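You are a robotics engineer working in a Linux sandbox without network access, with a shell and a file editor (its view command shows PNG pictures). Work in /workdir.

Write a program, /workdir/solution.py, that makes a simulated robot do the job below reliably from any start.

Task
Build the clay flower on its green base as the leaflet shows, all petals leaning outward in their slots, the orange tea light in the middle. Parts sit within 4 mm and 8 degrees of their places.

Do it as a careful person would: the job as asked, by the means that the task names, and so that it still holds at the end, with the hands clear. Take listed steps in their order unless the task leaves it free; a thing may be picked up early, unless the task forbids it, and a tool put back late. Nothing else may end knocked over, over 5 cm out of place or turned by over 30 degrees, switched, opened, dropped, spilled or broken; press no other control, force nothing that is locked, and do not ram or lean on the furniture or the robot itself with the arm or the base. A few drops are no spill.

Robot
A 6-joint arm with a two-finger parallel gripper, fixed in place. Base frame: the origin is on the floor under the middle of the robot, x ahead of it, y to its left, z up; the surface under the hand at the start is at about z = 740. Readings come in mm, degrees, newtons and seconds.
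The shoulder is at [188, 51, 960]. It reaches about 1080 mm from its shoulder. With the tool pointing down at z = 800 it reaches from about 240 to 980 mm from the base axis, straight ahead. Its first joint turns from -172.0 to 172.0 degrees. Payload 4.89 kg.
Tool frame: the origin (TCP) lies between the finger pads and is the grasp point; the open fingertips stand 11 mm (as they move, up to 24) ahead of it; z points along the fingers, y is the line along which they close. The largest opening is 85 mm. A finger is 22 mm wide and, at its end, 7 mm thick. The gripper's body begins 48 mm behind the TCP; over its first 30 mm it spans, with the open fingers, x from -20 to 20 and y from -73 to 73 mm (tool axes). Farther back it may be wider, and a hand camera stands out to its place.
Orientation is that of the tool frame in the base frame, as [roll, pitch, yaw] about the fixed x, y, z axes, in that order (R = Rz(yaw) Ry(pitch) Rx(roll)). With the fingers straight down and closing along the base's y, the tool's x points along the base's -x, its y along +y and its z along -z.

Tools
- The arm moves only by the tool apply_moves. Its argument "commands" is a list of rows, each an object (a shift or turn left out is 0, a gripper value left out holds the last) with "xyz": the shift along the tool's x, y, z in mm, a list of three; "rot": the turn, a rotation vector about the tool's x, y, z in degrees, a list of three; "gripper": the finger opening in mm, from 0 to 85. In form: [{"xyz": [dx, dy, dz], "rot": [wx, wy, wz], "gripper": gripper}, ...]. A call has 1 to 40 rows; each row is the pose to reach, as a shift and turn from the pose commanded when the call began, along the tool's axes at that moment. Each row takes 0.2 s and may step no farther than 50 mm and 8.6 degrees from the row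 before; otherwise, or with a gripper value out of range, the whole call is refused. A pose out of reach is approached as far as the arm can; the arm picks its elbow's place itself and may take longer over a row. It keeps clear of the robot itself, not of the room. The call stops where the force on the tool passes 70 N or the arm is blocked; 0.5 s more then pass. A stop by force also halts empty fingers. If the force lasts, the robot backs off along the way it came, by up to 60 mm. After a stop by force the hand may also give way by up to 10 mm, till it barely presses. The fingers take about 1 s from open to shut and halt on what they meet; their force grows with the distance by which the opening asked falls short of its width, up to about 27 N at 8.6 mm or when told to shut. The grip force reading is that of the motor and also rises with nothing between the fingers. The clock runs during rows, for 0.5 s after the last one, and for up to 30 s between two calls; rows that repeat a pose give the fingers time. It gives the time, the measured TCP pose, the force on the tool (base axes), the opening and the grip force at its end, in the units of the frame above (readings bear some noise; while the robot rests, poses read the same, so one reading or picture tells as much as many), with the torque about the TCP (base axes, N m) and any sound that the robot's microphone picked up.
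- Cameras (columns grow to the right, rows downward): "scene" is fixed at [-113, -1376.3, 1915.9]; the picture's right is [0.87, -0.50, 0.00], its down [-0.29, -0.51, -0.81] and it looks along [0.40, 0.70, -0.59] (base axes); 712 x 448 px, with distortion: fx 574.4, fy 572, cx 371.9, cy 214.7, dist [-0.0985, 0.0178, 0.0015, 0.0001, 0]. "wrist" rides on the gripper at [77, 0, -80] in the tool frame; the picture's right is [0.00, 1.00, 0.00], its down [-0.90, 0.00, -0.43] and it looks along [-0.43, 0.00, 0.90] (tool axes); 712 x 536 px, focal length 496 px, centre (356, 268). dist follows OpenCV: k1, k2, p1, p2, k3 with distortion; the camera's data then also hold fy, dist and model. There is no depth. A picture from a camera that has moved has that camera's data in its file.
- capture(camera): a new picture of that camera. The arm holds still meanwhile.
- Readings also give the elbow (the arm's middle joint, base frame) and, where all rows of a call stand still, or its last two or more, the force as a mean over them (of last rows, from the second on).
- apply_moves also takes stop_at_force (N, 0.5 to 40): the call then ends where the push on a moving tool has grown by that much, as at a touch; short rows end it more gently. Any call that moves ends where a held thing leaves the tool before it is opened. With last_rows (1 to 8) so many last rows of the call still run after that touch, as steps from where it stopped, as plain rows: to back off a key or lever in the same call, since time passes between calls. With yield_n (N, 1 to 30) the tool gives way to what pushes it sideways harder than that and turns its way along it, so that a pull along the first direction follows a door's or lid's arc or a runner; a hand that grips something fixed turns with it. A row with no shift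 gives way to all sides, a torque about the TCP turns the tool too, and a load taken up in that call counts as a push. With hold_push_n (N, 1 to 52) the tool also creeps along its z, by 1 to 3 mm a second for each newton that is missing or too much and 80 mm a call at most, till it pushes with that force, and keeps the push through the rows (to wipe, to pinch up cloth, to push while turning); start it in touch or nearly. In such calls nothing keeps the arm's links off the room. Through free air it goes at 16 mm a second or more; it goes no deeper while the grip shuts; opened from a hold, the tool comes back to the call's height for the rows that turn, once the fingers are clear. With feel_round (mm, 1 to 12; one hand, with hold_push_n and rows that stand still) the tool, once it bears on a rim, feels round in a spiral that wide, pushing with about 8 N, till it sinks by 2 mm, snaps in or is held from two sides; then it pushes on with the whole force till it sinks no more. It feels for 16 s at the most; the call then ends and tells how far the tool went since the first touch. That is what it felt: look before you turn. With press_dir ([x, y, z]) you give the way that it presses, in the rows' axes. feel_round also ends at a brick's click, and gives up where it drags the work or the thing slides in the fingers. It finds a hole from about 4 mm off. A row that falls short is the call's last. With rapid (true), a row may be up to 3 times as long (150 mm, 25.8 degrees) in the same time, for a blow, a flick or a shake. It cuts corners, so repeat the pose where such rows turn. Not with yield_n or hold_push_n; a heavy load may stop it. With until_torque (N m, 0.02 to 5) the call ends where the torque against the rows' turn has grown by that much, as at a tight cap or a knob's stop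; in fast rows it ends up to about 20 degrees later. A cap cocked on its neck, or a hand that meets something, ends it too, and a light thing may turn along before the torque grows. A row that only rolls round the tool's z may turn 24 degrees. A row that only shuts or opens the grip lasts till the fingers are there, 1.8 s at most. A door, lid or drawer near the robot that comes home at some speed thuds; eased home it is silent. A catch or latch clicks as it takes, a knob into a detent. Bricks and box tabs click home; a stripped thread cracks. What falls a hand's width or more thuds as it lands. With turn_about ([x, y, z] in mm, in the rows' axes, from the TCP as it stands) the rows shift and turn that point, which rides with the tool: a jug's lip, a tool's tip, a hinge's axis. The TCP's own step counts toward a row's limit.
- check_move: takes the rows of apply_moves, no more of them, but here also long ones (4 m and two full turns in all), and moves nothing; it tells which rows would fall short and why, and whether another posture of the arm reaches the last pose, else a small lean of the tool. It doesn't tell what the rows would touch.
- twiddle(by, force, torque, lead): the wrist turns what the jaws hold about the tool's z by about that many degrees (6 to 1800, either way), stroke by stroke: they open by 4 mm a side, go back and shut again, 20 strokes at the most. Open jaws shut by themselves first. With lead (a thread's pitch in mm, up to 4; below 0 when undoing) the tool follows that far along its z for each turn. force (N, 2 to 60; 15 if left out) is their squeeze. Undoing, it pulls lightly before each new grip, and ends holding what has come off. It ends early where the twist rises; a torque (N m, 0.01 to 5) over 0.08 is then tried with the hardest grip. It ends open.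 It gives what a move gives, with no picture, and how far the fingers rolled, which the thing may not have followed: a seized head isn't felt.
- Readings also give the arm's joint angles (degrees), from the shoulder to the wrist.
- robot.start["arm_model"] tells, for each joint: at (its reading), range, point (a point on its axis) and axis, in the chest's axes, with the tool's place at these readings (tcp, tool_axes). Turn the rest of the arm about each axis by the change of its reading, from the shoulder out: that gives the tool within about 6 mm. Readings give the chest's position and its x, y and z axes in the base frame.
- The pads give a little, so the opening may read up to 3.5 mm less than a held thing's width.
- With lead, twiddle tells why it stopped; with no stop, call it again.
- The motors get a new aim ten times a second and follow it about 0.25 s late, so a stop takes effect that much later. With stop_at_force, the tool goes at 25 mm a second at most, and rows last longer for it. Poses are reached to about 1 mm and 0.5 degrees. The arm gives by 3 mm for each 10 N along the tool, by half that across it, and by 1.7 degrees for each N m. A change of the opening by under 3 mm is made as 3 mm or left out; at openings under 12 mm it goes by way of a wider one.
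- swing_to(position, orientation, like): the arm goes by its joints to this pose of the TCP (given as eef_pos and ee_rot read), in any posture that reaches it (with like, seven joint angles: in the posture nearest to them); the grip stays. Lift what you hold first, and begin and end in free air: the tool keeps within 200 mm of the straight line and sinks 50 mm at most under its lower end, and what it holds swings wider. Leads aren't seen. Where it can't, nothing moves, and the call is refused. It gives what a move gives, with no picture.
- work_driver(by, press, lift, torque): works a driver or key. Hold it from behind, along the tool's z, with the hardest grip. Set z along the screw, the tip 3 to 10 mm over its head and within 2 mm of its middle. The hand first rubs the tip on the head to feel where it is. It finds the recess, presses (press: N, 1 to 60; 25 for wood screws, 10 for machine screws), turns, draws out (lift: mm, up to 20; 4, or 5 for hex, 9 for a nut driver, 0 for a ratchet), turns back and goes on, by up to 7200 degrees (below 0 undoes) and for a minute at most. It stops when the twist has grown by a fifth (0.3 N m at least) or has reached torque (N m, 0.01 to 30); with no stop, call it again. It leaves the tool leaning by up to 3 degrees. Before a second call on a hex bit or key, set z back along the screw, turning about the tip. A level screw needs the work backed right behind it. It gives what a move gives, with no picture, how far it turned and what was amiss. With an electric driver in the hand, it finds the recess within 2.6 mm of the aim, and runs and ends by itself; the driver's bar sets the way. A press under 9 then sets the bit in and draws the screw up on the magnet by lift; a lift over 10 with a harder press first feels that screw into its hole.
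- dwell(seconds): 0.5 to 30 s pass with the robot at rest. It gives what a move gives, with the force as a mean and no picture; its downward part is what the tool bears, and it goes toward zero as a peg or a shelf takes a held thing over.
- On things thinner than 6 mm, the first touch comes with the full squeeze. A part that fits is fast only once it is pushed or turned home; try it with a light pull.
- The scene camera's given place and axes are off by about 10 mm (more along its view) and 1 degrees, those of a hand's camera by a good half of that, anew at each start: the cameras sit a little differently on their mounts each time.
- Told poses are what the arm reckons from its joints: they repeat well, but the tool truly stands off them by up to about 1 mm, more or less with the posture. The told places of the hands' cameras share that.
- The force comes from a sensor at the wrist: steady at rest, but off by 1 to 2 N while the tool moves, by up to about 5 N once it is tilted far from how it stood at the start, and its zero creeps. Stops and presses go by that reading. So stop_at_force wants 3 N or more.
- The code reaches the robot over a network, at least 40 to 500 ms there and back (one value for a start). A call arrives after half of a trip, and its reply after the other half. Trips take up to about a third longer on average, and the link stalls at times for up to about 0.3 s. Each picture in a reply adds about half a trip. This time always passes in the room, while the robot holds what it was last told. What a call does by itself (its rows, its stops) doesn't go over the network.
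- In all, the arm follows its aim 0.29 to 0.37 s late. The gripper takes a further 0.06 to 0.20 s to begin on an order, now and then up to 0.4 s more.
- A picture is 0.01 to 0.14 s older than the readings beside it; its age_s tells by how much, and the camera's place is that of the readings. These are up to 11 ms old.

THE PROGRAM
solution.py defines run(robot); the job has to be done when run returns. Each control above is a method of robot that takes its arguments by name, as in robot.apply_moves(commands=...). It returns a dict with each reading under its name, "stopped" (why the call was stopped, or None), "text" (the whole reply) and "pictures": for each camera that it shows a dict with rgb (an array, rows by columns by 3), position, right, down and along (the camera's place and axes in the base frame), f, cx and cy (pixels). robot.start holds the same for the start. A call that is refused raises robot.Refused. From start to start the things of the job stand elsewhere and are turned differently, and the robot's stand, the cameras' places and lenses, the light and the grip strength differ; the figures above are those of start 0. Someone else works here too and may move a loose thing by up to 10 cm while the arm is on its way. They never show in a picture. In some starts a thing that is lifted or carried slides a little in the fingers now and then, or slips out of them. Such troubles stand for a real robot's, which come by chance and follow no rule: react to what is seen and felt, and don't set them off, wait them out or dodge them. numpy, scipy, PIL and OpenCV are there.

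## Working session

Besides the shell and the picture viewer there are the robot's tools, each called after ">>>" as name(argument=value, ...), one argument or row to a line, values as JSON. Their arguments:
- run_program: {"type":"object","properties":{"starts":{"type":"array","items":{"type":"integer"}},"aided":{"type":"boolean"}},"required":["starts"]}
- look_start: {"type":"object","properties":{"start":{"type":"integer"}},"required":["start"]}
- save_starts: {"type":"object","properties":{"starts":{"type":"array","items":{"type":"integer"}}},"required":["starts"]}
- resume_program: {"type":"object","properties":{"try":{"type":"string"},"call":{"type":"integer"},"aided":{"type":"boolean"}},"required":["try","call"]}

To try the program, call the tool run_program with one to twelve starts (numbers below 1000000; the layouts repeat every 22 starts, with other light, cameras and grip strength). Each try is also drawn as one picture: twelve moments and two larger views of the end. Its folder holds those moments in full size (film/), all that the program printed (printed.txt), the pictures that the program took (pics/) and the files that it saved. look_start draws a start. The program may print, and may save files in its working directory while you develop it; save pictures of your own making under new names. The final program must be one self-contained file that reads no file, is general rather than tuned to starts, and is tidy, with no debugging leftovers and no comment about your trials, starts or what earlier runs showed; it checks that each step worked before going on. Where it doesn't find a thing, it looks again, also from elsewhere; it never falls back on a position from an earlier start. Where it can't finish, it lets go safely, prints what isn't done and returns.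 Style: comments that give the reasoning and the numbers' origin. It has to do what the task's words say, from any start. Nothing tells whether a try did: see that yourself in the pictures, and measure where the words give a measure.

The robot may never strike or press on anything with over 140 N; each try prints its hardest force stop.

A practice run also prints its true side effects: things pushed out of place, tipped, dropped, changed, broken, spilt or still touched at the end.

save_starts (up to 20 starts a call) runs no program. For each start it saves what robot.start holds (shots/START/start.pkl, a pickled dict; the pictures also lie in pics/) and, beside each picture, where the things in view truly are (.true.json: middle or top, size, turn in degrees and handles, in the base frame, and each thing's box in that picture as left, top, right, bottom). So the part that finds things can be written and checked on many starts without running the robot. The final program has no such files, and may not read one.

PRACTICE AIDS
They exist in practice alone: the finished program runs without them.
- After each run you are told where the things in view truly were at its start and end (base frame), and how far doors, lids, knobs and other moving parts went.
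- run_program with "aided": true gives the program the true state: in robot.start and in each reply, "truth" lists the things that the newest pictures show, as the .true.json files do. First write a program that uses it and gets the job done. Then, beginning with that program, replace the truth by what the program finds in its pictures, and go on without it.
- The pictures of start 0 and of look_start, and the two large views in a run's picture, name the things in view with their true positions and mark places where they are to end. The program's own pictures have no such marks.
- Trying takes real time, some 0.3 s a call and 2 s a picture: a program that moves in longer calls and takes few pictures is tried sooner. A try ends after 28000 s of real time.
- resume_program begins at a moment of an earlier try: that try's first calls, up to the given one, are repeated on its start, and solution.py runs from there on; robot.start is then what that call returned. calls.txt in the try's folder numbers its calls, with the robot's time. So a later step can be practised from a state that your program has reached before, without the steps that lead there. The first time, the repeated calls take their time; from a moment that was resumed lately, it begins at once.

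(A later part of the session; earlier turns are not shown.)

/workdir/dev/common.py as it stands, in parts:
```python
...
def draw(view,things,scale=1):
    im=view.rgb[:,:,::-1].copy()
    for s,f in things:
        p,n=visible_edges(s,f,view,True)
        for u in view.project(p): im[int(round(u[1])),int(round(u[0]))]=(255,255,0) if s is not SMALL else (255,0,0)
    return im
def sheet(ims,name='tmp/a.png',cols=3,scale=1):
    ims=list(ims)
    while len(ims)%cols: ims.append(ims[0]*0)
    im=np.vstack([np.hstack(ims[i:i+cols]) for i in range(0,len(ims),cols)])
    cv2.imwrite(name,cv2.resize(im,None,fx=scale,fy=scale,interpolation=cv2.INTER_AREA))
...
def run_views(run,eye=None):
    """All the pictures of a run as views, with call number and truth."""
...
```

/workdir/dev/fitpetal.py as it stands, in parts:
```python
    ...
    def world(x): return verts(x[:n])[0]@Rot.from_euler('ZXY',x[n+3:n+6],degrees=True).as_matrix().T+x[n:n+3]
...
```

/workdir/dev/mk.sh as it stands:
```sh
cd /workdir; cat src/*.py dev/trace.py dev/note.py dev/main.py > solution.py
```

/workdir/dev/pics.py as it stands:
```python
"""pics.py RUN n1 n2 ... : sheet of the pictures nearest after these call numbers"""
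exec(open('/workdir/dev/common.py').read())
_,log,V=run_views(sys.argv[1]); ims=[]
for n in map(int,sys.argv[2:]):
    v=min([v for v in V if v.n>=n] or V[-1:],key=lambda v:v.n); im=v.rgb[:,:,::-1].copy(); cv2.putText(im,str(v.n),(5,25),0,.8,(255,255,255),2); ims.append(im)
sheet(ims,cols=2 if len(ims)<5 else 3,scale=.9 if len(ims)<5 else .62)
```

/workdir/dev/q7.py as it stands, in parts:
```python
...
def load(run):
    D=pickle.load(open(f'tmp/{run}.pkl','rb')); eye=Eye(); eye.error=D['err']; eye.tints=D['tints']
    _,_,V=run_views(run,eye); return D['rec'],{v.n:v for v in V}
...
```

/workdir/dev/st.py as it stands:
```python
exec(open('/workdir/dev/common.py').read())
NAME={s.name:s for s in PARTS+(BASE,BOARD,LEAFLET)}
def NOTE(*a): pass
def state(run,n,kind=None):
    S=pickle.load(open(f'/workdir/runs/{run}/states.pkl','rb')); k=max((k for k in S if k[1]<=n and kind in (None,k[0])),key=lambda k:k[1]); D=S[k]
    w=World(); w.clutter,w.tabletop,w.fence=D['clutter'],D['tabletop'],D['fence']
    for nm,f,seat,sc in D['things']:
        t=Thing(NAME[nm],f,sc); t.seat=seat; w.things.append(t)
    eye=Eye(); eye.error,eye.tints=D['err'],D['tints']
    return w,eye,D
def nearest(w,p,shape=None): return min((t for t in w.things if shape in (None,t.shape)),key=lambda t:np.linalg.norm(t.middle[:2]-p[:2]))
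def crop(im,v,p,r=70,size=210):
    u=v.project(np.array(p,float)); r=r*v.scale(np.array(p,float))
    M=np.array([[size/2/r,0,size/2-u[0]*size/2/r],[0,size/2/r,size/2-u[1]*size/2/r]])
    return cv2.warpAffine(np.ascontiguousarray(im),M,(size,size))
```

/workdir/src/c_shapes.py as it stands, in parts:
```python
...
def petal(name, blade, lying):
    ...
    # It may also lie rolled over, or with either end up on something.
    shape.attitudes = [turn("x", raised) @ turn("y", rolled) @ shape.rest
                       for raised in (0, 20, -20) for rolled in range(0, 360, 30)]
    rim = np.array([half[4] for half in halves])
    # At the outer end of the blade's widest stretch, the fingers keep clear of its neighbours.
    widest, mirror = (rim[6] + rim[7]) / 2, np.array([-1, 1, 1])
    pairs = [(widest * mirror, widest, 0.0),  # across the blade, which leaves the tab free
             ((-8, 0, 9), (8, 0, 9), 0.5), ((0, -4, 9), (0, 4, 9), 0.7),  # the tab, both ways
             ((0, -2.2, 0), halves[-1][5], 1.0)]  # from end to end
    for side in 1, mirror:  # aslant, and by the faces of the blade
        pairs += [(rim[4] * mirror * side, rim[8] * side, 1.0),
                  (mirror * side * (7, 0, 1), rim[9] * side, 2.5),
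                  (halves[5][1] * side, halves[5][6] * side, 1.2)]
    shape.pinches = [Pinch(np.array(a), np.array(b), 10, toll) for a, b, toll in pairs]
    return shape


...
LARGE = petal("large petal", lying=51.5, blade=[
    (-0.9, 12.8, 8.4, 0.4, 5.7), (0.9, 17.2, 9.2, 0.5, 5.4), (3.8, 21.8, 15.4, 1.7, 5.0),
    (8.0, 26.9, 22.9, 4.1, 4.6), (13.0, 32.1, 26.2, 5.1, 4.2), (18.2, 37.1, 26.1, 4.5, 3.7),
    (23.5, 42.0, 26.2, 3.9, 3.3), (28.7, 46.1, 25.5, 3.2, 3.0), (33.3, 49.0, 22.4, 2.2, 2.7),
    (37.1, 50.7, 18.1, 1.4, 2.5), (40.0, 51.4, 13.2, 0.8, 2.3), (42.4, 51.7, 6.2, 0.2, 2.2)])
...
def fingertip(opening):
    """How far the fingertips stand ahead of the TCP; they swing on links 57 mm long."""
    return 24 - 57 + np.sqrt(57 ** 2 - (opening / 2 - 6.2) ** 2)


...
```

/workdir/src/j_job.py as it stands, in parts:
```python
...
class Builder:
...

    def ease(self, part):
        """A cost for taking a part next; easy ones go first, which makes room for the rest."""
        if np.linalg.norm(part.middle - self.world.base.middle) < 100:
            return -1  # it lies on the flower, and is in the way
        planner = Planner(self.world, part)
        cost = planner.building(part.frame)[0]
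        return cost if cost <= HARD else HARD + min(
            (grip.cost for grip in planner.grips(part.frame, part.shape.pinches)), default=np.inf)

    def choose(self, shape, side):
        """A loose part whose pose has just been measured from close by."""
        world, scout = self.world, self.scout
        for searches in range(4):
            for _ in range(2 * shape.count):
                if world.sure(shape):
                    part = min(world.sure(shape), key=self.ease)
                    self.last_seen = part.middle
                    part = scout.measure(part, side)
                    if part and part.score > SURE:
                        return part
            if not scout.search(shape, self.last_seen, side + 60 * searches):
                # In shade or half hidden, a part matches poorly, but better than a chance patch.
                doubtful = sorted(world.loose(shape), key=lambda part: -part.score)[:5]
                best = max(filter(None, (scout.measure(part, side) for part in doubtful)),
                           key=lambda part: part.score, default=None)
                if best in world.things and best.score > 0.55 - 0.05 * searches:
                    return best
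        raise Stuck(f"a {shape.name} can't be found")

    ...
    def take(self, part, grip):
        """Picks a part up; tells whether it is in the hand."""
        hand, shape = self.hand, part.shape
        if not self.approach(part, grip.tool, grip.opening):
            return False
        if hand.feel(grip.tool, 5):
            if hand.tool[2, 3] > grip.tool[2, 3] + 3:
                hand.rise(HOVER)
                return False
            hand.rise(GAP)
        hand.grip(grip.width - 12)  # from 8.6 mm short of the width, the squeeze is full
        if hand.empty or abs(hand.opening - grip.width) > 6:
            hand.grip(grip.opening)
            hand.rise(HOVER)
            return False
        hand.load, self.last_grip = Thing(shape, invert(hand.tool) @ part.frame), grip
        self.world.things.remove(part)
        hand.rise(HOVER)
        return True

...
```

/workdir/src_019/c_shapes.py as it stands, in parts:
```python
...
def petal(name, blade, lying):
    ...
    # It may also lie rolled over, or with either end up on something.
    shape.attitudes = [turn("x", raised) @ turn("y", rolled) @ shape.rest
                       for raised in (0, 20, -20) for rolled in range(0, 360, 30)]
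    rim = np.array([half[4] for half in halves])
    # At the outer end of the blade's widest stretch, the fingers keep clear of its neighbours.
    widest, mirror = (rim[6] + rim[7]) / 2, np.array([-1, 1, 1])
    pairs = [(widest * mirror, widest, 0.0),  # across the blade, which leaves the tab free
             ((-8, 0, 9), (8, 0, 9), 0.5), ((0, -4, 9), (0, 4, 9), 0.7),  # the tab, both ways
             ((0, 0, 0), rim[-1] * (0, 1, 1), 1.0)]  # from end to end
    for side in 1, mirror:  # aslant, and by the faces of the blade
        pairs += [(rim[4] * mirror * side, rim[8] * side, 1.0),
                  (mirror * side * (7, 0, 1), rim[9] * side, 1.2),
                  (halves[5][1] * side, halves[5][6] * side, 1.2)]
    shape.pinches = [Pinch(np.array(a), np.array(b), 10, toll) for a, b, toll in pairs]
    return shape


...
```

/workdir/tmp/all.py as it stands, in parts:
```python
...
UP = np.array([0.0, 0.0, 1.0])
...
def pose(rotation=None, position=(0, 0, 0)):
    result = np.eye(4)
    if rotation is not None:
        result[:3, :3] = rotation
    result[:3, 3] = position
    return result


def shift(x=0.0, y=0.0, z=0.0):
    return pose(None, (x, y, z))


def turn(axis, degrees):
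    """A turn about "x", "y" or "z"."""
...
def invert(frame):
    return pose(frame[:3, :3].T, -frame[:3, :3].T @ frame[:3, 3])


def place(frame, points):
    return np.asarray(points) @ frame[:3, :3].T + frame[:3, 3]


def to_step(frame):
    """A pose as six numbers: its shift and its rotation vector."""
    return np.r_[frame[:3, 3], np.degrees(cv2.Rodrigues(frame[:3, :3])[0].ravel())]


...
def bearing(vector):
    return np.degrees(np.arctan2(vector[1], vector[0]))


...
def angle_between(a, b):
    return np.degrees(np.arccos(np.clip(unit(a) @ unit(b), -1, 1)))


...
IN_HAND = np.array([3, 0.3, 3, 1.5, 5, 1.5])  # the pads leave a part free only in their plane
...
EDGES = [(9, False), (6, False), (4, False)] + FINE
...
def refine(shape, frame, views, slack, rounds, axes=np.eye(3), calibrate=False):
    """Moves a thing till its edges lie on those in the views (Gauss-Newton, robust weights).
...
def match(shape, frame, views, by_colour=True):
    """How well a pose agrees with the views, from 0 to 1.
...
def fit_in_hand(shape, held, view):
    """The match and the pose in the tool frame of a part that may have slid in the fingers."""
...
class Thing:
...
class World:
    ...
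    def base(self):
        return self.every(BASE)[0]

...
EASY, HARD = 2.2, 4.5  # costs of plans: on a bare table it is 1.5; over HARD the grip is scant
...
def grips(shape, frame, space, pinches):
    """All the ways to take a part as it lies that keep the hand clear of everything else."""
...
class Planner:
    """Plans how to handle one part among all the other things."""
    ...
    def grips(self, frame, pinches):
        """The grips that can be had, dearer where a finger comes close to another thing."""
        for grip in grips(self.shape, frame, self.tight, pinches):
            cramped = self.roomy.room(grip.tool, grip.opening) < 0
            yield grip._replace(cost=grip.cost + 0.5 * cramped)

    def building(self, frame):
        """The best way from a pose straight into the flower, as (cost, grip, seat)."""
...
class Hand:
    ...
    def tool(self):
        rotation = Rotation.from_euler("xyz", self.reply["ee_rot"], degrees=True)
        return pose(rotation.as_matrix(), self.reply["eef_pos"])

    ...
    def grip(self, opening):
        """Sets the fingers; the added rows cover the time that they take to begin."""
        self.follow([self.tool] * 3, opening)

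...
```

>>> resume_program(
  try="021_start7",
  call=265,
  aided=true,
)

```text
start 7: the program ran to its end; ended at 1606 s after 426 calls; force stops 0; side effects: none; picture: runs/022_start7/film.png
truly, at the start (base frame, mm): clay flower base middle [477.0, 545.0, 756.0], turned -57.0 degrees; clay petal ring middle [343.0, 436.0, 755.0], turned 23.0 degrees; clay candle seat middle [594.0, 262.0, 751.0], turned 69.0 degrees; orange tea light middle [281.0, 548.0, 747.0], turned 140.0 degrees; large clay petal middle [391.0, 920.0, 743.0], turned 106.0 degrees; large clay petal middle [559.0, 650.0, 743.0], turned 99.0 degrees; large clay petal middle [266.0, 747.0, 754.0], turned -13.0 degrees; large clay petal middle [423.0, 782.0, 754.0], turned 129.0 degrees; large clay petal middle [118.0, 652.0, 743.0], turned 175.0 degrees; small clay petal middle [673.0, 574.0, 751.0], turned -127.0 degrees; small clay petal middle [659.0, 359.0, 744.0], turned 34.0 degrees; small clay petal middle [604.0, 420.0, 744.0], turned -147.0 degrees; small clay petal middle [942.0, 436.0, 744.0], turned -84.0 degrees; small clay petal middle [894.0, 312.0, 744.0], turned -110.0 degrees
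truly, at the end (base frame, mm): clay flower base middle [476.0, 543.0, 756.0], turned -56.0 degrees; clay petal ring middle [474.0, 543.0, 776.0], turned 16.0 degrees; clay candle seat middle [474.0, 543.0, 793.0], turned 96.0 degrees; orange tea light middle [475.0, 544.0, 805.0], turned 124.0 degrees; large clay petal middle [541.0, 588.0, 772.0], turned -56.0 degrees; large clay petal middle [447.0, 467.0, 772.0], turned 160.0 degrees; large clay petal middle [538.0, 494.0, 772.0], turned -128.0 degrees; large clay petal middle [394.0, 546.0, 772.0], turned 88.0 degrees; large clay petal middle [453.0, 620.0, 772.0], turned 16.0 degrees; small clay petal middle [487.0, 500.0, 791.0], turned -164.0 degrees; small clay petal middle [437.0, 517.0, 791.0], turned 124.0 degrees; small clay petal middle [439.0, 571.0, 791.0], turned 52.0 degrees; small clay petal middle [519.0, 542.0, 791.0], turned -92.0 degrees; small clay petal middle [489.0, 585.0, 791.0], turned -20.0 degrees; small petal drying board middle [715.0, 436.0, 750.0], turned -45.0 degrees; large petal drying board middle [343.0, 767.0, 750.0], turned -39.0 degrees
```

```bash
cd /workdir && python3 dev/rep.py 022 | cut -c1-200; grep "^#" runs/022_start7/dbg.txt | grep -v "inspect" | head -24 | cut -c1-150
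```

```text
== 022_start7 #5 t594 choose ('small petal', [603.0, 420.0, 744.0], 'tilt', '72', 'score 
  #5 small petal    #12 F [-0.1, -0.1, -0.2] stopped in row 4: the held thing left the tool; the commanded pose is now the measured one | 
  #5 small petal    dropped [601.8 418.  794.8]
  #20 t624 search ('small petal', array([601.8, 418. , 740. ]))
  #109 t826 search ('small petal', array([550.35, 399.89, 744.91]))
  #130 t882 choose ('small petal', [673.0, 574.0, 751.0], 'tilt', '77', 'score 0.67')
  #202 large petal held fit: d [-0.67  0.53  0.03] rot [ 2.13 -0.97 -0.61] edge 0.30>0.54 score 0.46 w 51.6
  #202 large petal insert (0, 0) [2.09 0.58 8.45] [ 2.59 -0.78 -0.2 ]
  #202 large petal base [-1.75 -1.05  1.52] 0.73
  #236 large petal    #242 F [0.2, -0.3, -0.3] stopped in row 5: the held thing left the tool; the commanded pose is now the measured one | 
  #236 large petal    dropped [266.6 760.9 832.3]
  #248 t1180 search ('large petal', array([266.6, 760.9, 740. ]))
  #319 large petal insert (0, 0) [-1.08  0.61 10.1 ] [-0.51  0.18  0.3 ]
  #319 large petal insert (0, 2) [-1.26  1.19  0.14] [-0.89 -0.24  0.3 ]
  #352 t1426 search ('large petal', array([325.64, 600.05, 748.07]))
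  #357 large petal    #363 F [0.5, -0.3, -0.2] stopped in row 5: the held thing left the tool; the commanded pose is now the measured one | 
  #357 large petal    dropped [558.3 647.2 792.6]
  #377 t1483 search ('large petal', array([558.3, 647.2, 740. ]))
  moves 5 blind 0 printed: 
  moved []
#5 t594 choose ('small petal', [603.0, 420.0, 744.0], 'tilt', '72', 'score 0.75')
#20 t624 search ('small petal', array([601.8, 418. , 740. ]))
#26 t635 choose ('small petal', [606.0, 415.0, 744.0], 'tilt', '72', 'score 0.85')
#32 t652 take True toll 2.5 cost 7.98 lean 25 cam 0.4 width 63.4/65.1 open 83
#38 t666 set_down ([550.0, 400.0, 745.0], {'tolerance': 12})
#46 t679 choose ('small petal', [550.0, 400.0, 744.0], 'tilt', '72', 'score 0.87')
#52 t695 take True toll 0.0 cost 0.85 lean 45 cam 0.7 width 36.1/35.9 open 56
#61 t721 build_in 7
#109 t826 search ('small petal', array([550.35, 399.89, 744.91]))
#130 t882 choose ('small petal', [673.0, 574.0, 751.0], 'tilt', '77', 'score 0.67')
#136 t908 take True toll 1.0 cost 3.06 lean 25 cam 0.4 width 65.0/65.1 open 85
#142 t923 set_down ([549.0, 400.0, 747.0], {'tolerance': 12})
#149 t938 choose ('small petal', [550.0, 398.0, 744.0], 'tilt', '72', 'score 0.85')
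#155 t954 take True toll 0.0 cost 0.65 lean 40 cam 0.6 width 36.1/35.9 open 56
#164 t978 build_in 8
#175 t1002 choose ('large petal', [391.0, 920.0, 743.0], 'tilt', '52', 'score 0.89')
#181 t1021 take True toll 0.0 cost 0.79 lean 40 cam 0.6 width 51.7/52.1 open 72
#190 t1047 build_in 9
#202 t1068 choose ('large petal', [118.0, 652.0, 743.0], 'tilt', '52', 'score 0.80')
#208 t1087 take True toll 0.0 cost 0.98 lean 40 cam 0.6 width 51.7/52.1 open 72
#219 t1118 build_in 10
#236 t1150 choose ('large petal', [266.0, 747.0, 754.0], 'tilt', '35', 'score 0.80')
#248 t1180 search ('large petal', array([266.6, 760.9, 740. ]))
#254 t1191 choose ('large petal', [266.0, 749.0, 755.0], 'tilt', '36', 'score 0.83')
```

```bash
cd /workdir && sed -n '/^#202/,/^#236/p' runs/022_start7/dbg.txt | cut -c1-150; python3 - <<'EOF'
import pickle
s,log=pickle.load(open('/workdir/runs/022_start7/log.pkl','rb'))
for n in (11,12,241,242,362,363):
    r=log[n-1][2]; print(n,r['eef_pos'],r['gripper_width'],r['grip_force'],[l for l in r['text'].split('\n') if 'ound' in l or 'thud' in l])
EOF
python3 dev/pics.py 022_start7 205 209 239 360
```

```text
#202 t1068 choose ('large petal', [118.0, 652.0, 743.0], 'tilt', '52', 'score 0.80')
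   before [-0.62  0.14  0.17] 0.78
#208 t1087 take True toll 0.0 cost 0.98 lean 40 cam 0.6 width 51.7/52.1 open 72
   held fit: d [-0.67  0.53  0.03] rot [ 2.13 -0.97 -0.61] edge 0.30>0.54 score 0.46 w 51.6
   there 0.67 [-0.24  0.43  0.  ] 
   insert (0, 0) [2.09 0.58 8.45] [ 2.59 -0.78 -0.2 ]
   insert (0, 0) [-0.64 -0.06 -1.29] [ 0.26 -0.59  0.6 ]
#219 t1118 build_in 10
   base [-1.75 -1.05  1.52] 0.73
   parts ca 0.75/1.1/1 te 0.90/1.2/0 sm 0.92/0.5/0 sm 0.88/0.6/0 sm 0.83/0.3/1 sm 0.87/0.6/0 sm 0.91/0.4/0 la 0.81/0.3/0 la 0.77/1.9/1
#224 t1127 inspect 
#236 t1150 choose ('large petal', [266.0, 747.0, 754.0], 'tilt', '35', 'score 0.80')
11 [602.1, 419.2, 765.2] 63.2 26.7 []
12 [601.8, 418.0, 794.8] 53.2 0.6 []
241 [266.8, 760.9, 786.4] 51.6 30.6 []
242 [266.6, 760.9, 832.3] 40.5 0.1 []
362 [559.2, 648.1, 764.6] 66.7 24.8 []
363 [558.3, 647.2, 792.6] 52.4 0.1 []
```

View /workdir/tmp/a.png

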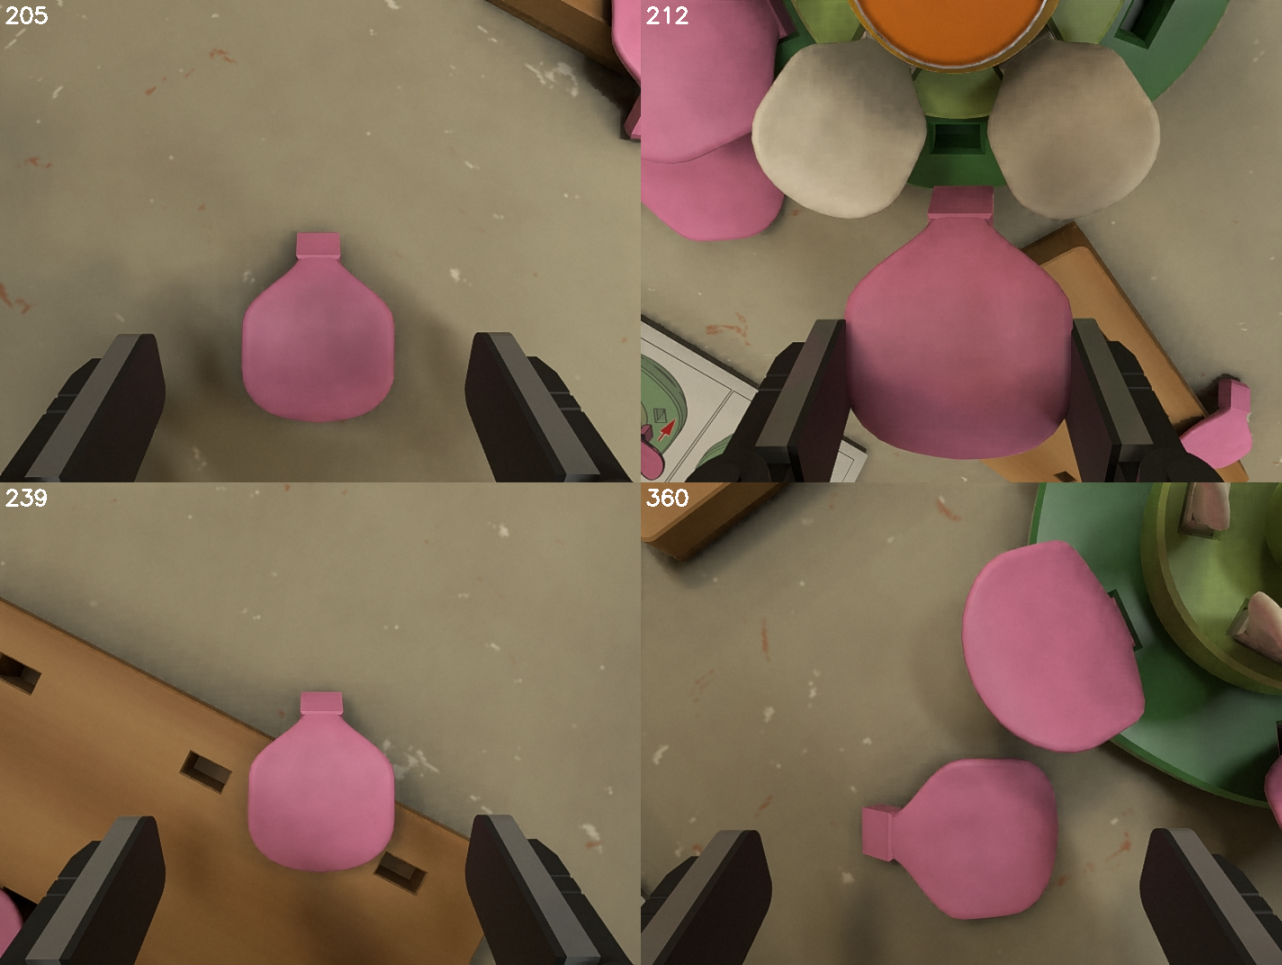

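```bash
cd /workdir && python3 - <<'EOF'
p='src/c_shapes.py'; s=open(p).read()
s=s.replace("((0, -2.2, 0), halves[-1][5], 1.0)]  # from end to end","((0, 0, 0), rim[-1] * (0, 1, 1), 1.0)]  # from end to end")
s=s.replace("(mirror * side * (7, 0, 1), rim[9] * side, 2.5),","(mirror * side * (7, 0, 1), rim[9] * side, 1.2),")
open(p,'w').write(s)
EOF
cat > dev/u7.py <<'EOF'
exec(open('/workdir/dev/st.py').read())
run='022_start7'; w,eye,D=state(run,203,'handle'); part=nearest(w,[118,652])
_,log,V=run_views(run,eye); V={v.n:v for v in V}; v=V[212]
r=log[207-1][2]; T=pose(Rotation.from_euler('xyz',r['ee_rot'],degrees=True).as_matrix(),r['eef_pos']); print(r['gripper_width'])
held=invert(T)@part.frame
sc,h=fit_in_hand(LARGE,held,v); print(sc,to_step(h@invert(held)))
t=[t for t in v.truth if t['name']=='large clay petal' and t['centre'][2]>800][0]; print(t)
for f in held,h: F=v.tool@f; print(place(F,LARGE.middle),bearing(F[:3,0]),angle_between(F[:3,2],UP))
ims=[draw(v,[(LARGE,v.tool@f)]) for f in (held,h)]
pinch=v.tool@shift(z=fingertip(v.opening)-8)
for x,z,a in sorted(itertools.product((0,-5,5),(0,-5,5),(0,-10,10,-20,20)),key=np.linalg.norm):
    f=pinch@shift(x,0,z)@turn('y',a)@invert(pinch)@v.tool@held
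    f=refine(LARGE,f,[v],IN_HAND,EDGES,v.tool[:3,:3]); m=match(LARGE,f,[v])
    if m>0.45: print(x,z,a,'%.2f'%m,place(f,LARGE.middle),angle_between(f[:3,2],UP))
sheet(ims,cols=2,scale=.9)
EOF
python3 dev/u7.py
```

```text
52.1
0.4589591960217369 [-0.13  1.74  0.01  2.13 -0.97 -0.61]
{'name': 'large clay petal', 'centre': [454.0, 619.0, 826.0], 'size': [52.0, 47.0, 53.0], 'yaw': 18.0, 'tilt': 4, 'foot_top_z': [797.0, 854.0]}
[456.2  620.38 823.97] 14.88339607162719 0.36180143744506227
[455.52 620.89 824.07] 15.049429689064315 2.701305886027446
0 0 0 0.46 [455.52 620.89 824.07] 2.701305886027446
```

View /workdir/tmp/a.png

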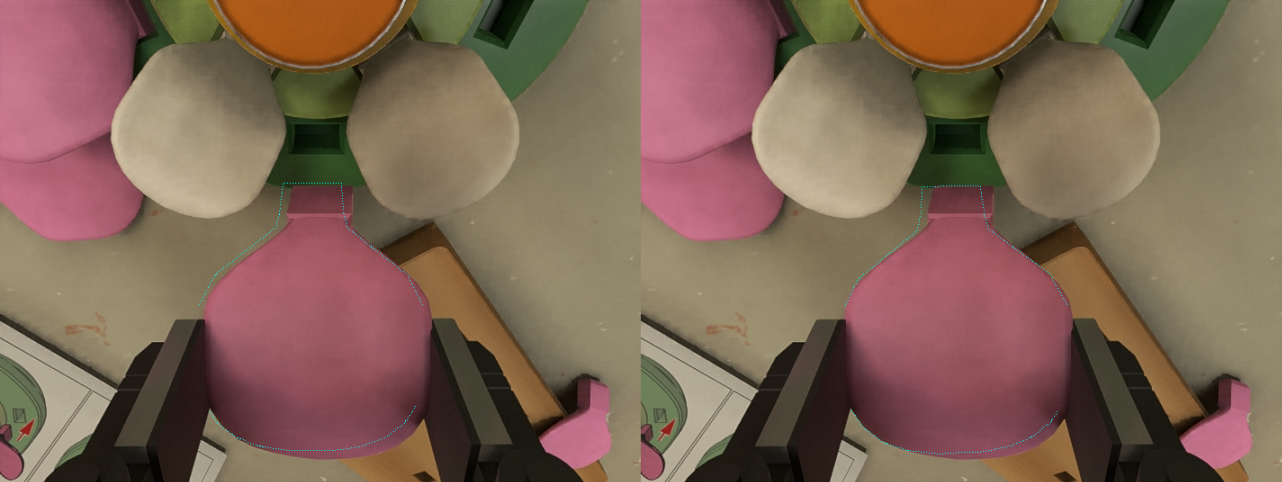

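```bash
cd /workdir && python3 - <<'EOF'
p='src/j_job.py'; s=open(p).read()
s=s.replace('''        hand.load, self.last_grip = Thing(shape, invert(hand.tool) @ part.frame), grip
''','''        held = invert(hand.tool) @ part.frame  # but the fingers have centred it between them
        held[1, 3] -= place(held, [grip.pinch.one, grip.pinch.other])[:, 1].mean()
        hand.load, self.last_grip = Thing(shape, held), grip
''')
a=s.index('    def ease(self'); b=s.index('    def choose(self')
s=s[:a]+'''    def ease(self, part):
        """A cost for taking a part next; easy ones go first, which makes room for the rest."""
        planner = Planner(self.world, part)
        cost = planner.building(part.frame)[0]
        if cost > HARD:
            cost = HARD + min((grip.cost for grip in planner.grips(part.frame, part.shape.pinches)),
                              default=np.inf)
        # The flower grows to 105 mm in radius, and would hem in what lies on or beside it.
        distance = np.linalg.norm((part.middle - self.world.base.middle)[:2])
        return cost - 2 * HARD * (distance < 175) - 2 * HARD * (distance < 100)

'''+s[b:]
open(p,'w').write(s)
EOF
sh dev/mk.sh; python3 -c "import solution"
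```

```text
(no output)
```

>>> run_program(
  starts=[13,8,10,17,20],
  aided=true,
)

```text
start 13: the program ran to its end; ended at 1074 s after 500 calls; force stops 0; side effects: none; picture: runs/023_start13/film.png
truly, at the start (base frame, mm): clay flower base middle [484.0, 625.0, 756.0], turned 133.0 degrees; clay petal ring middle [161.0, 501.0, 755.0], turned 131.0 degrees; clay candle seat middle [661.0, 219.0, 751.0], turned -162.0 degrees; orange tea light middle [432.0, 391.0, 747.0], turned -152.0 degrees; large clay petal middle [365.0, 929.0, 743.0], turned -67.0 degrees; large clay petal middle [383.0, 494.0, 743.0], turned 111.0 degrees; large clay petal middle [375.0, 710.0, 754.0], turned 64.0 degrees; large clay petal middle [73.0, 719.0, 743.0], turned 61.0 degrees; large clay petal middle [87.0, 879.0, 743.0], turned -55.0 degrees; small clay petal middle [800.0, 461.0, 744.0], turned -139.0 degrees; small clay petal middle [301.0, 434.0, 744.0], turned 71.0 degrees; small clay petal middle [360.0, 316.0, 744.0], turned -110.0 degrees; small clay petal middle [619.0, 289.0, 750.0], turned 17.0 degrees; small clay petal middle [458.0, 292.0, 744.0], turned 124.0 degrees; small petal drying board middle [647.0, 425.0, 750.0], turned -48.0 degrees
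truly, at the end (base frame, mm): clay flower base middle [484.0, 625.0, 756.0], turned 133.0 degrees; clay petal ring middle [486.0, 626.0, 776.0], turned 133.0 degrees; clay candle seat middle [486.0, 625.0, 793.0], turned -127.0 degrees; orange tea light middle [486.0, 626.0, 805.0], turned -153.0 degrees; large clay petal middle [427.0, 571.0, 772.0], turned 133.0 degrees; large clay petal middle [500.0, 705.0, 772.0], turned -11.0 degrees; large clay petal middle [565.0, 636.0, 772.0], turned -83.0 degrees; large clay petal middle [415.0, 665.0, 772.0], turned 61.0 degrees; large clay petal middle [519.0, 553.0, 772.0], turned -155.0 degrees; small clay petal middle [467.0, 667.0, 791.0], turned 25.0 degrees; small clay petal middle [525.0, 604.0, 791.0], turned -119.0 degrees; small clay petal middle [518.0, 657.0, 791.0], turned -47.0 degrees; small clay petal middle [441.0, 620.0, 791.0], turned 97.0 degrees; small clay petal middle [477.0, 582.0, 791.0], turned 169.0 degrees; flower leaflet middle [655.0, 788.0, 873.0], turned -43.0 degrees; small petal drying board middle [647.0, 425.0, 750.0], turned -48.0 degrees

start 8: the program ran to its end; ended at 1379 s after 635 calls; force stops 0; side effects: none; picture: runs/023_start8/film.png
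truly, at the start (base frame, mm): clay flower base middle [364.0, 607.0, 756.0], turned 99.0 degrees; clay petal ring middle [454.0, 357.0, 755.0], turned 177.0 degrees; clay candle seat middle [673.0, -80.0, 751.0], turned 121.0 degrees; orange tea light middle [872.0, 123.0, 747.0], turned 86.0 degrees; large clay petal middle [544.0, 522.0, 743.0], turned 84.0 degrees; large clay petal middle [623.0, 429.0, 743.0], turned 118.0 degrees; large clay petal middle [546.0, 747.0, 743.0], turned -76.0 degrees; large clay petal middle [566.0, 895.0, 743.0], turned 8.0 degrees; large clay petal middle [758.0, 651.0, 753.0], turned 18.0 degrees; small clay petal middle [533.0, 12.0, 744.0], turned 133.0 degrees; small clay petal middle [592.0, 371.0, 744.0], turned 7.0 degrees; small clay petal middle [787.0, 498.0, 744.0], turned -82.0 degrees; small clay petal middle [741.0, 343.0, 744.0], turned 167.0 degrees; small clay petal middle [699.0, 371.0, 744.0], turned -56.0 degrees
truly, at the end (base frame, mm): clay flower base middle [364.0, 607.0, 756.0], turned 99.0 degrees; clay petal ring middle [366.0, 607.0, 776.0], turned 168.0 degrees; clay candle seat middle [365.0, 607.0, 793.0], turned 175.0 degrees; orange tea light middle [366.0, 607.0, 805.0], turned 105.0 degrees; large clay petal middle [438.0, 571.0, 772.0], turned -117.0 degrees; large clay petal middle [353.0, 527.0, 772.0], turned 171.0 degrees; large clay petal middle [422.0, 664.0, 772.0], turned -45.0 degrees; large clay petal middle [329.0, 678.0, 772.0], turned 27.0 degrees; large clay petal middle [286.0, 593.0, 772.0], turned 99.0 degrees; small clay petal middle [410.0, 612.0, 791.0], turned -84.0 degrees; small clay petal middle [326.0, 629.0, 791.0], turned 60.0 degrees; small clay petal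 middle [332.0, 577.0, 791.0], turned 132.0 degrees; small clay petal middle [375.0, 651.0, 791.0], turned -12.0 degrees; small clay petal middle [384.0, 566.0, 791.0], turned -156.0 degrees; large petal drying board middle [684.0, 684.0, 750.0], turned -91.0 degrees

start 10: the program ran to its end; ended at 874 s after 402 calls; force stops 0; side effects: none; picture: runs/023_start10/film.png
truly, at the start (base frame, mm): clay flower base middle [452.0, 476.0, 756.0], turned -168.0 degrees; clay petal ring middle [484.0, 659.0, 755.0], turned -118.0 degrees; clay candle seat middle [635.0, -4.0, 751.0], turned 62.0 degrees; orange tea light middle [881.0, 126.0, 747.0], turned 48.0 degrees; large clay petal middle [641.0, 836.0, 753.0], turned 128.0 degrees; large clay petal middle [718.0, 368.0, 743.0], turned -162.0 degrees; large clay petal middle [599.0, 579.0, 753.0], turned -16.0 degrees; large clay petal middle [491.0, 759.0, 743.0], turned -172.0 degrees; large clay petal middle [795.0, 767.0, 743.0], turned 3.0 degrees; small clay petal middle [619.0, 386.0, 744.0], turned 97.0 degrees; small clay petal middle [584.0, 452.0, 744.0], turned -1.0 degrees; small clay petal middle [763.0, 252.0, 744.0], turned 40.0 degrees; small clay petal middle [797.0, -15.0, 744.0], turned -37.0 degrees; small clay petal middle [513.0, 177.0, 744.0], turned -48.0 degrees
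truly, at the end (base frame, mm): clay flower base middle [452.0, 476.0, 756.0], turned -168.0 degrees; clay petal ring middle [452.0, 478.0, 776.0], turned -96.0 degrees; clay candle seat middle [452.0, 477.0, 793.0], turned 128.0 degrees; orange tea light middle [452.0, 478.0, 805.0], turned -133.0 degrees; large clay petal middle [718.0, 368.0, 743.0], turned -162.0 degrees; large clay petal middle [599.0, 579.0, 753.0], turned -16.0 degrees; small clay petal middle [619.0, 386.0, 744.0], turned 97.0 degrees; small clay petal middle [491.0, 501.0, 791.0], turned -60.0 degrees; small clay petal middle [486.0, 448.0, 791.0], turned -132.0 degrees; small clay petal middle [434.0, 437.0, 791.0], turned 156.0 degrees; small clay petal middle [443.0, 522.0, 791.0], turned 12.0 degrees; flower leaflet middle [917.0, 393.0, 873.0], turned -91.0 degrees; small petal drying board middle [664.0, 152.0, 750.0], turned -90.0 degrees; large petal drying board middle [669.0, 703.0, 750.0], turned -91.0 degrees
Not done: there is no way to grip a small petal.
Not built in: 1 x small petal
Not built in: 5 x large petal

start 17: the program ran to its end; ended at 1158 s after 542 calls; force stops 0; side effects: none; picture: runs/023_start17/film.png
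truly, at the start (base frame, mm): clay flower base middle [141.0, 604.0, 756.0], turned -80.0 degrees; clay petal ring middle [428.0, 445.0, 755.0], turned 112.0 degrees; clay candle seat middle [511.0, 331.0, 751.0], turned 76.0 degrees; orange tea light middle [608.0, 305.0, 747.0], turned 126.0 degrees; large clay petal middle [180.0, 948.0, 743.0], turned -158.0 degrees; large clay petal middle [543.0, 723.0, 743.0], turned 72.0 degrees; large clay petal middle [264.0, 850.0, 754.0], turned -47.0 degrees; large clay petal middle [275.0, 732.0, 743.0], turned -89.0 degrees; large clay petal middle [114.0, 913.0, 743.0], turned 47.0 degrees; small clay petal middle [464.0, 640.0, 744.0], turned -25.0 degrees; small clay petal middle [475.0, 551.0, 744.0], turned 116.0 degrees; small clay petal middle [552.0, 597.0, 744.0], turned -139.0 degrees; small clay petal middle [344.0, 633.0, 744.0], turned -118.0 degrees; small clay petal middle [808.0, 577.0, 744.0], turned 106.0 degrees; large petal drying board middle [345.0, 857.0, 750.0], turned -46.0 degrees
truly, at the end (base frame, mm): clay flower base middle [141.0, 604.0, 756.0], turned -80.0 degrees; clay petal ring middle [140.0, 603.0, 776.0], turned 135.0 degrees; clay candle seat middle [139.0, 603.0, 793.0], turned 115.0 degrees; orange tea light middle [140.0, 603.0, 805.0], turned -178.0 degrees; large clay petal middle [219.0, 617.0, 772.0], turned -80.0 degrees; large clay petal middle [67.0, 639.0, 772.0], turned 64.0 degrees; large clay petal middle [177.0, 532.0, 772.0], turned -152.0 degrees; large clay petal middle [151.0, 683.0, 772.0], turned -8.0 degrees; large clay petal middle [83.0, 546.0, 772.0], turned 136.0 degrees; small clay petal middle [119.0, 644.0, 791.0], turned 27.0 degrees;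 small clay petal middle [133.0, 559.0, 791.0], turned 171.0 degrees; small clay petal middle [95.0, 597.0, 791.0], turned 99.0 degrees; small clay petal middle [172.0, 635.0, 791.0], turned -45.0 degrees; small clay petal middle [180.0, 583.0, 791.0], turned -117.0 degrees; large petal drying board middle [345.0, 857.0, 750.0], turned -46.0 degrees

start 20: the program ran to its end; ended at 1230 s after 549 calls; force stops 0; side effects: none; picture: runs/023_start20/film.png
truly, at the start (base frame, mm): clay flower base middle [665.0, 148.0, 756.0], turned -92.0 degrees; clay petal ring middle [431.0, 273.0, 755.0], turned 91.0 degrees; clay candle seat middle [801.0, -87.0, 751.0], turned -178.0 degrees; orange tea light middle [546.0, -33.0, 747.0], turned 53.0 degrees; large clay petal middle [569.0, 350.0, 743.0], turned -54.0 degrees; large clay petal middle [849.0, 560.0, 743.0], turned -71.0 degrees; large clay petal middle [508.0, 68.0, 743.0], turned -99.0 degrees; large clay petal middle [795.0, 640.0, 743.0], turned 78.0 degrees; large clay petal middle [473.0, 502.0, 743.0], turned 46.0 degrees; small clay petal middle [437.0, -26.0, 744.0], turned 31.0 degrees; small clay petal middle [626.0, -212.0, 754.0], turned -53.0 degrees; small clay petal middle [816.0, 4.0, 744.0], turned -2.0 degrees; small clay petal middle [906.0, -118.0, 744.0], turned 59.0 degrees; small clay petal middle [802.0, 197.0, 744.0], turned -179.0 degrees; large petal drying board middle [714.0, 442.0, 750.0], turned -90.0 degrees
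truly, at the end (base frame, mm): clay flower base middle [665.0, 148.0, 756.0], turned -92.0 degrees; clay petal ring middle [663.0, 149.0, 776.0], turned 51.0 degrees; clay candle seat middle [663.0, 148.0, 793.0], turned -156.0 degrees; orange tea light middle [663.0, 149.0, 805.0], turned 63.0 degrees; large clay petal middle [691.0, 224.0, 772.0], turned -20.0 degrees; large clay petal middle [597.0, 104.0, 772.0], turned 124.0 degrees; large clay petal middle [744.0, 146.0, 772.0], turned -92.0 degrees; large clay petal middle [685.0, 71.0, 772.0], turned -164.0 degrees; large clay petal middle [600.0, 198.0, 772.0], turned 52.0 degrees; small clay petal middle [647.0, 106.0, 791.0], turned 159.0 degrees; small clay petal middle [698.0, 121.0, 791.0], turned -129.0 degrees; small clay petal middle [651.0, 192.0, 791.0], turned 15.0 degrees; small clay petal middle [618.0, 150.0, 791.0], turned 87.0 degrees; small clay petal middle [701.0, 173.0, 791.0], turned -57.0 degrees; small petal drying board middle [691.0, -114.0, 750.0], turned -81.0 degrees; flower leaflet middle [966.0, 142.0, 873.0], turned -86.0 degrees
```

```bash
cd /workdir && python3 dev/rep.py 023 | cut -c1-170; grep "^#" runs/023_start10/dbg.txt | tail -8 | cut -c1-150
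```

```text
== 023_start10 #58 t122 survey ([1, 1, 1, 1, 4, 5, 2, 1], 'calib', [0.6, 5.2, -5.1, -0.7, 
  #92 candle seat before [-0.05 -0.5  -0.  ] 0.23
  #94 t205 take False toll 0.0 cost 0.31 lean 0 cam 0.0 width 47.0/67.3 open 67
  #132 tea light held fit: d [ 1.28 -0.14 -2.33] rot [-1.14  0.3   0.27] edge 0.71>0.95 score 0.92 w 38.1
  #132 tea light insert (0, 0) [-0.05 -0.18  7.86] [-0.53  0.2   0.7 ]
  #132 tea light insert (0, 2) [0.18 2.23 8.86] [-0.18 -0.08  0.7 ]
  #132 tea light insert (0, -2) [ 0.27 -1.94  4.56] [-0.36  0.06 -0.2 ]
  #132 tea light parts worst 0.66 0.9 0
  #132 tea light held fit: d [ 0.64 -0.01 -0.72] rot [ 0.71 -5.39 -0.15] edge 0.43>0.92 score 0.90 w 37.7
  #132 tea light insert (0, 0) [-0.77  0.46 11.59] [-0.13 -0.93  0.9 ]
  #132 tea light insert (1.7, 0) [ 1.57  0.39 11.98] [-0.56 -0.47  0.8 ]
  #132 tea light insert (-1.7, 0) [-1.3   0.35 11.58] [-0.29 -0.57  1.4 ]
  #132 tea light parts worst 0.68 1.1 0
  #132 tea light insert (0, 0) [ 0.29 -0.05  9.81] [-0.34 -0.7   0.5 ]
  #132 tea light insert (0, 4) [ 0.42  4.72 11.17] [-0.24 -0.44  1.  ]
  #132 tea light insert (0, -4) [ 0.53 -3.91  4.92] [-0.15 -0.4   1.1 ]
  #192 t404 build_in HOLDING
  #198 t420 set_down ([882.0, 126.0, 754.0], {'tolerance': inf})
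  #212 tea light held fit: d [ 1.01 -0.29 -2.4 ] rot [-0.27  0.6  -0.33] edge 0.57>0.99 score 0.63 w 37.7
  #297 small petal there 0.00 [ 0.29 -0.03  0.  ] blind
  #297 small petal there 0.00 [0.19 0.01 0.  ] blind
  #385 small petal    ALERT stuck there is no way to grip a small petal
  #393 small petal    ALERT stuck there is no way to grip a small petal
  #401 small petal    ALERT stuck there is no way to grip a small petal
  moves 2 blind 2 printed: Not done: there is no way to grip a small petal.
Not built in: 1 x small petal
Not built in: 5 x large petal

  moved [(93, 'clay candle seat', [583.0, -50.0, 751.0], (69, 0))]
== 023_start13 #51 t96 survey ([1, 1, 1, 1, 5, 5, 2, 1], 'calib', [-3.3, 2.4, 12.4, 0.1, -
  #110 tea light before [0.51 0.03 0.  ] 0.24
  #113 t221 take False toll 0.0 cost 0.31 lean 0 cam 0.0 width 38.0/58.4 open 58
  moves 4 blind 1 printed: 
  moved [(111, 'orange tea light', [371.0, 411.0, 747.0], (64, 0))]
== 023_start17 #58 t113 survey ([1, 1, 1, 1, 5, 5, 2, 1], 'calib', [-2.2, -4.2, 5.5, 0.0, 
  #142 small petal    #148 F [-0.3, -1.8, -1.1] stopped in row 7: the held thing left the tool; the commanded pose is now the measured one | 
  #142 small petal    dropped [369.1 620.1 815.9]
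  #154 t309 search ('small petal', array([369.1, 620.1, 740. ]))
  #209 small petal insert (0, 0) [ 0.41 -0.59 11.65] [-0.25  0.34  0.1 ]
  #209 small petal insert (0, 2) [1.06 0.62 0.84] [ 0.88 -2.07 -0.4 ]
  #238 small petal insert (0, 0) [ 0.19 -0.91 12.43] [-0.04 -0.36  1.8 ]
  #238 small petal insert (0, 2) [-0.28  0.17 12.5 ] [ 0.18 -0.36  0.3 ]
  #238 small petal insert (0, -2) [-0.47 -1.41 13.43] [ 0.01 -0.45  0.  ]
  #238 small petal insert (0, 0) [ 0.28 -0.6  11.89] [ 0.05 -0.54  1.1 ]
  #238 small petal insert (1.7, 0) [ 1.37 -0.82 11.78] [-0.09 -0.27  0.7 ]
  #238 small petal insert (-1.7, 0) [-1.15 -0.67 12.28] [ 0.28 -0.76  0.7 ]
  #238 small petal insert (0, 0) [-0.65 -0.54 12.54] [-0.4  -0.76  0.9 ]
  #238 small petal insert (0, 4) [-0.87  3.84 16.14] [-0.13 -0.4   0.5 ]
  #238 small petal insert (0, -4) [-0.31 -4.1  15.97] [-0.04 -0.81  1.3 ]
  #301 t617 build_in HOLDING
  #307 t636 set_down ([809.0, 577.0, 744.0], {'tolerance': inf})
  #375 large petal parts worst 0.67 1.4 1
  moves 3 blind 0 printed: 
  moved []
== 023_start20 #59 t128 survey ([1, 1, 1, 1, 5, 5, 2, 1], 'calib', [-2.0, 2.7, 2.1, -0.5, 
  #276 small petal    #283 F [-0.1, 0.0, 0.1] stopped in row 3: the held thing left the tool; the commanded pose is now the measured one | 
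  #276 small petal    dropped [ 904.6 -120.   785.4]
  #291 t636 search ('small petal', array([ 904.6, -120. ,  740. ]))
  #298 small petal    #304 F [-0.5, 2.3, 1.5] stopped in row 3: the held thing left the tool; the commanded pose is now the measured one | 
  #306 t679 take False toll 1.2 cost 7.85 lean 60 cam 0.9 width 63.4/83.2 open 83
  #320 small petal    ALERT drag [-60.   0.   0.] [ 0.16 -0.13  0.01] 29.999999999999993
  #320 small petal    ALERT dragged [-60.24  -0.23  -7.79] [-0.4  1.5  0.5]
  #342 small petal    #349 F [-0.4, -0.1, 0.6] stopped in row 4: the held thing left the tool; the commanded pose is now the measured one | 
  #342 small petal    dropped [ 911.1 -102.5  789. ]
  #356 t792 search ('small petal', array([ 911.1, -102.5,  740. ]))
  moves 3 blind 1 printed: 
  moved []
== 023_start8 #64 t138 survey ([1, 1, 1, 1, 4, 5, 2, 1], 'calib', [3.2, -5.4, 1.6, -0.1, 
  #152 small petal held fit: d [-0.43  0.44  1.43] rot [-0.12 -1.09  1.39] edge 0.47>0.68 score 0.68 w 35.3
  #152 small petal insert (0, 0) [-0.04 -1.19 13.08] [ 0.43 -0.14  0.6 ]
  #152 small petal insert (0, 2) [ 0.51  2.63 16.32] [-0.49 -0.08  0.6 ]
  #152 small petal insert (0, -2) [-0.05 -1.61 12.92] [-0.3  -0.05  0.7 ]
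  #152 small petal insert (0, 0) [ 0.17 -0.17 12.79] [0.69 0.81 1.2 ]
  #152 small petal insert (1.7, 0) [ 1.42 -0.38 12.9 ] [0.1  0.72 0.4 ]
  #152 small petal insert (-1.7, 0) [-1.13 -0.04 12.72] [0.25 0.34 0.9 ]
  #152 small petal held fit: d [ 0.13 -0.01 -0.35] rot [-0.33  1.98  0.18] edge 0.66>0.69 score 0.69 w 35.3
  #152 small petal insert (0, 0) [ 0.23 -0.63 13.32] [-0.31  0.06  0.3 ]
  #152 small petal insert (0, 4) [ 0.53  4.26 16.02] [-0.47 -0.27  1.3 ]
  #152 small petal insert (0, -4) [-0.09 -4.4  16.01] [-0.2   0.68  1.  ]
  #214 t461 build_in HOLDING
  #220 t478 set_down ([741.0, 342.0, 746.0], {'tolerance': inf})
  #286 small petal held fit: d [ 0.4  -0.01 -4.13] rot [-1.41  1.02  0.72] edge 0.57>0.81 score 0.79 w 35.5
  #286 small petal insert (0, 0) [-0.21 -1.57 11.76] [ 0.05 -1.84 -0.7 ]
  #365 small petal    ALERT stuck there is no way to grip a small petal
  #378 t814 search ('small petal', array([786.06, 497.42, 744.06]))
  #403 small petal insert (0, 0) [-0.13 -0.76 12.07] [-0.35 -0.07  1.4 ]
  #403 small petal insert (0, 2) [ 0.33  1.35 11.58] [-0.64 -0.21  0.6 ]
  #403 small petal insert (0, -2) [ 0.09 -1.69 15.18] [0.07 0.49 1.2 ]
  #403 small petal insert (0, 0) [-0.28 -0.59 12.3 ] [0.35 0.21 0.4 ]
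  #403 small petal insert (1.7, 0) [ 1.71 -0.8   1.41] [ 0.28 -0.85  1.  ]
  #452 large petal held fit: d [ 0.98 -0.6  -0.84] rot [ 0.83  1.04 -0.94] edge 0.64>0.77 score 0.68 w 51.6
  #479 large petal parts worst 0.76 2.6 1
  #523 large petal parts worst 0.74 2.6 2
  #568 large petal parts worst 0.77 2.8 2
  moves 6 blind 1 printed: 
  moved []
#348 t753 set_down ([525.0, 349.0, 744.0], {'tolerance': 12})
#356 t772 choose ('small petal', [525.0, 349.0, 744.0], 'tilt', '72', 'score 0.85')
#362 t790 take True toll 0.0 cost 1.02 lean 45 cam 0.7 width 36.1/36.0 open 56
#371 t812 build_in 7
#377 t822 inspect 
#385 t838 choose ('small petal', [619.0, 387.0, 744.0], 'tilt', '72', 'score 0.83')
#393 t852 choose ('small petal', [619.0, 387.0, 744.0], 'tilt', '72', 'score 0.86')
#401 t870 choose ('small petal', [619.0, 387.0, 744.0], 'tilt', '72', 'score 0.83')
```

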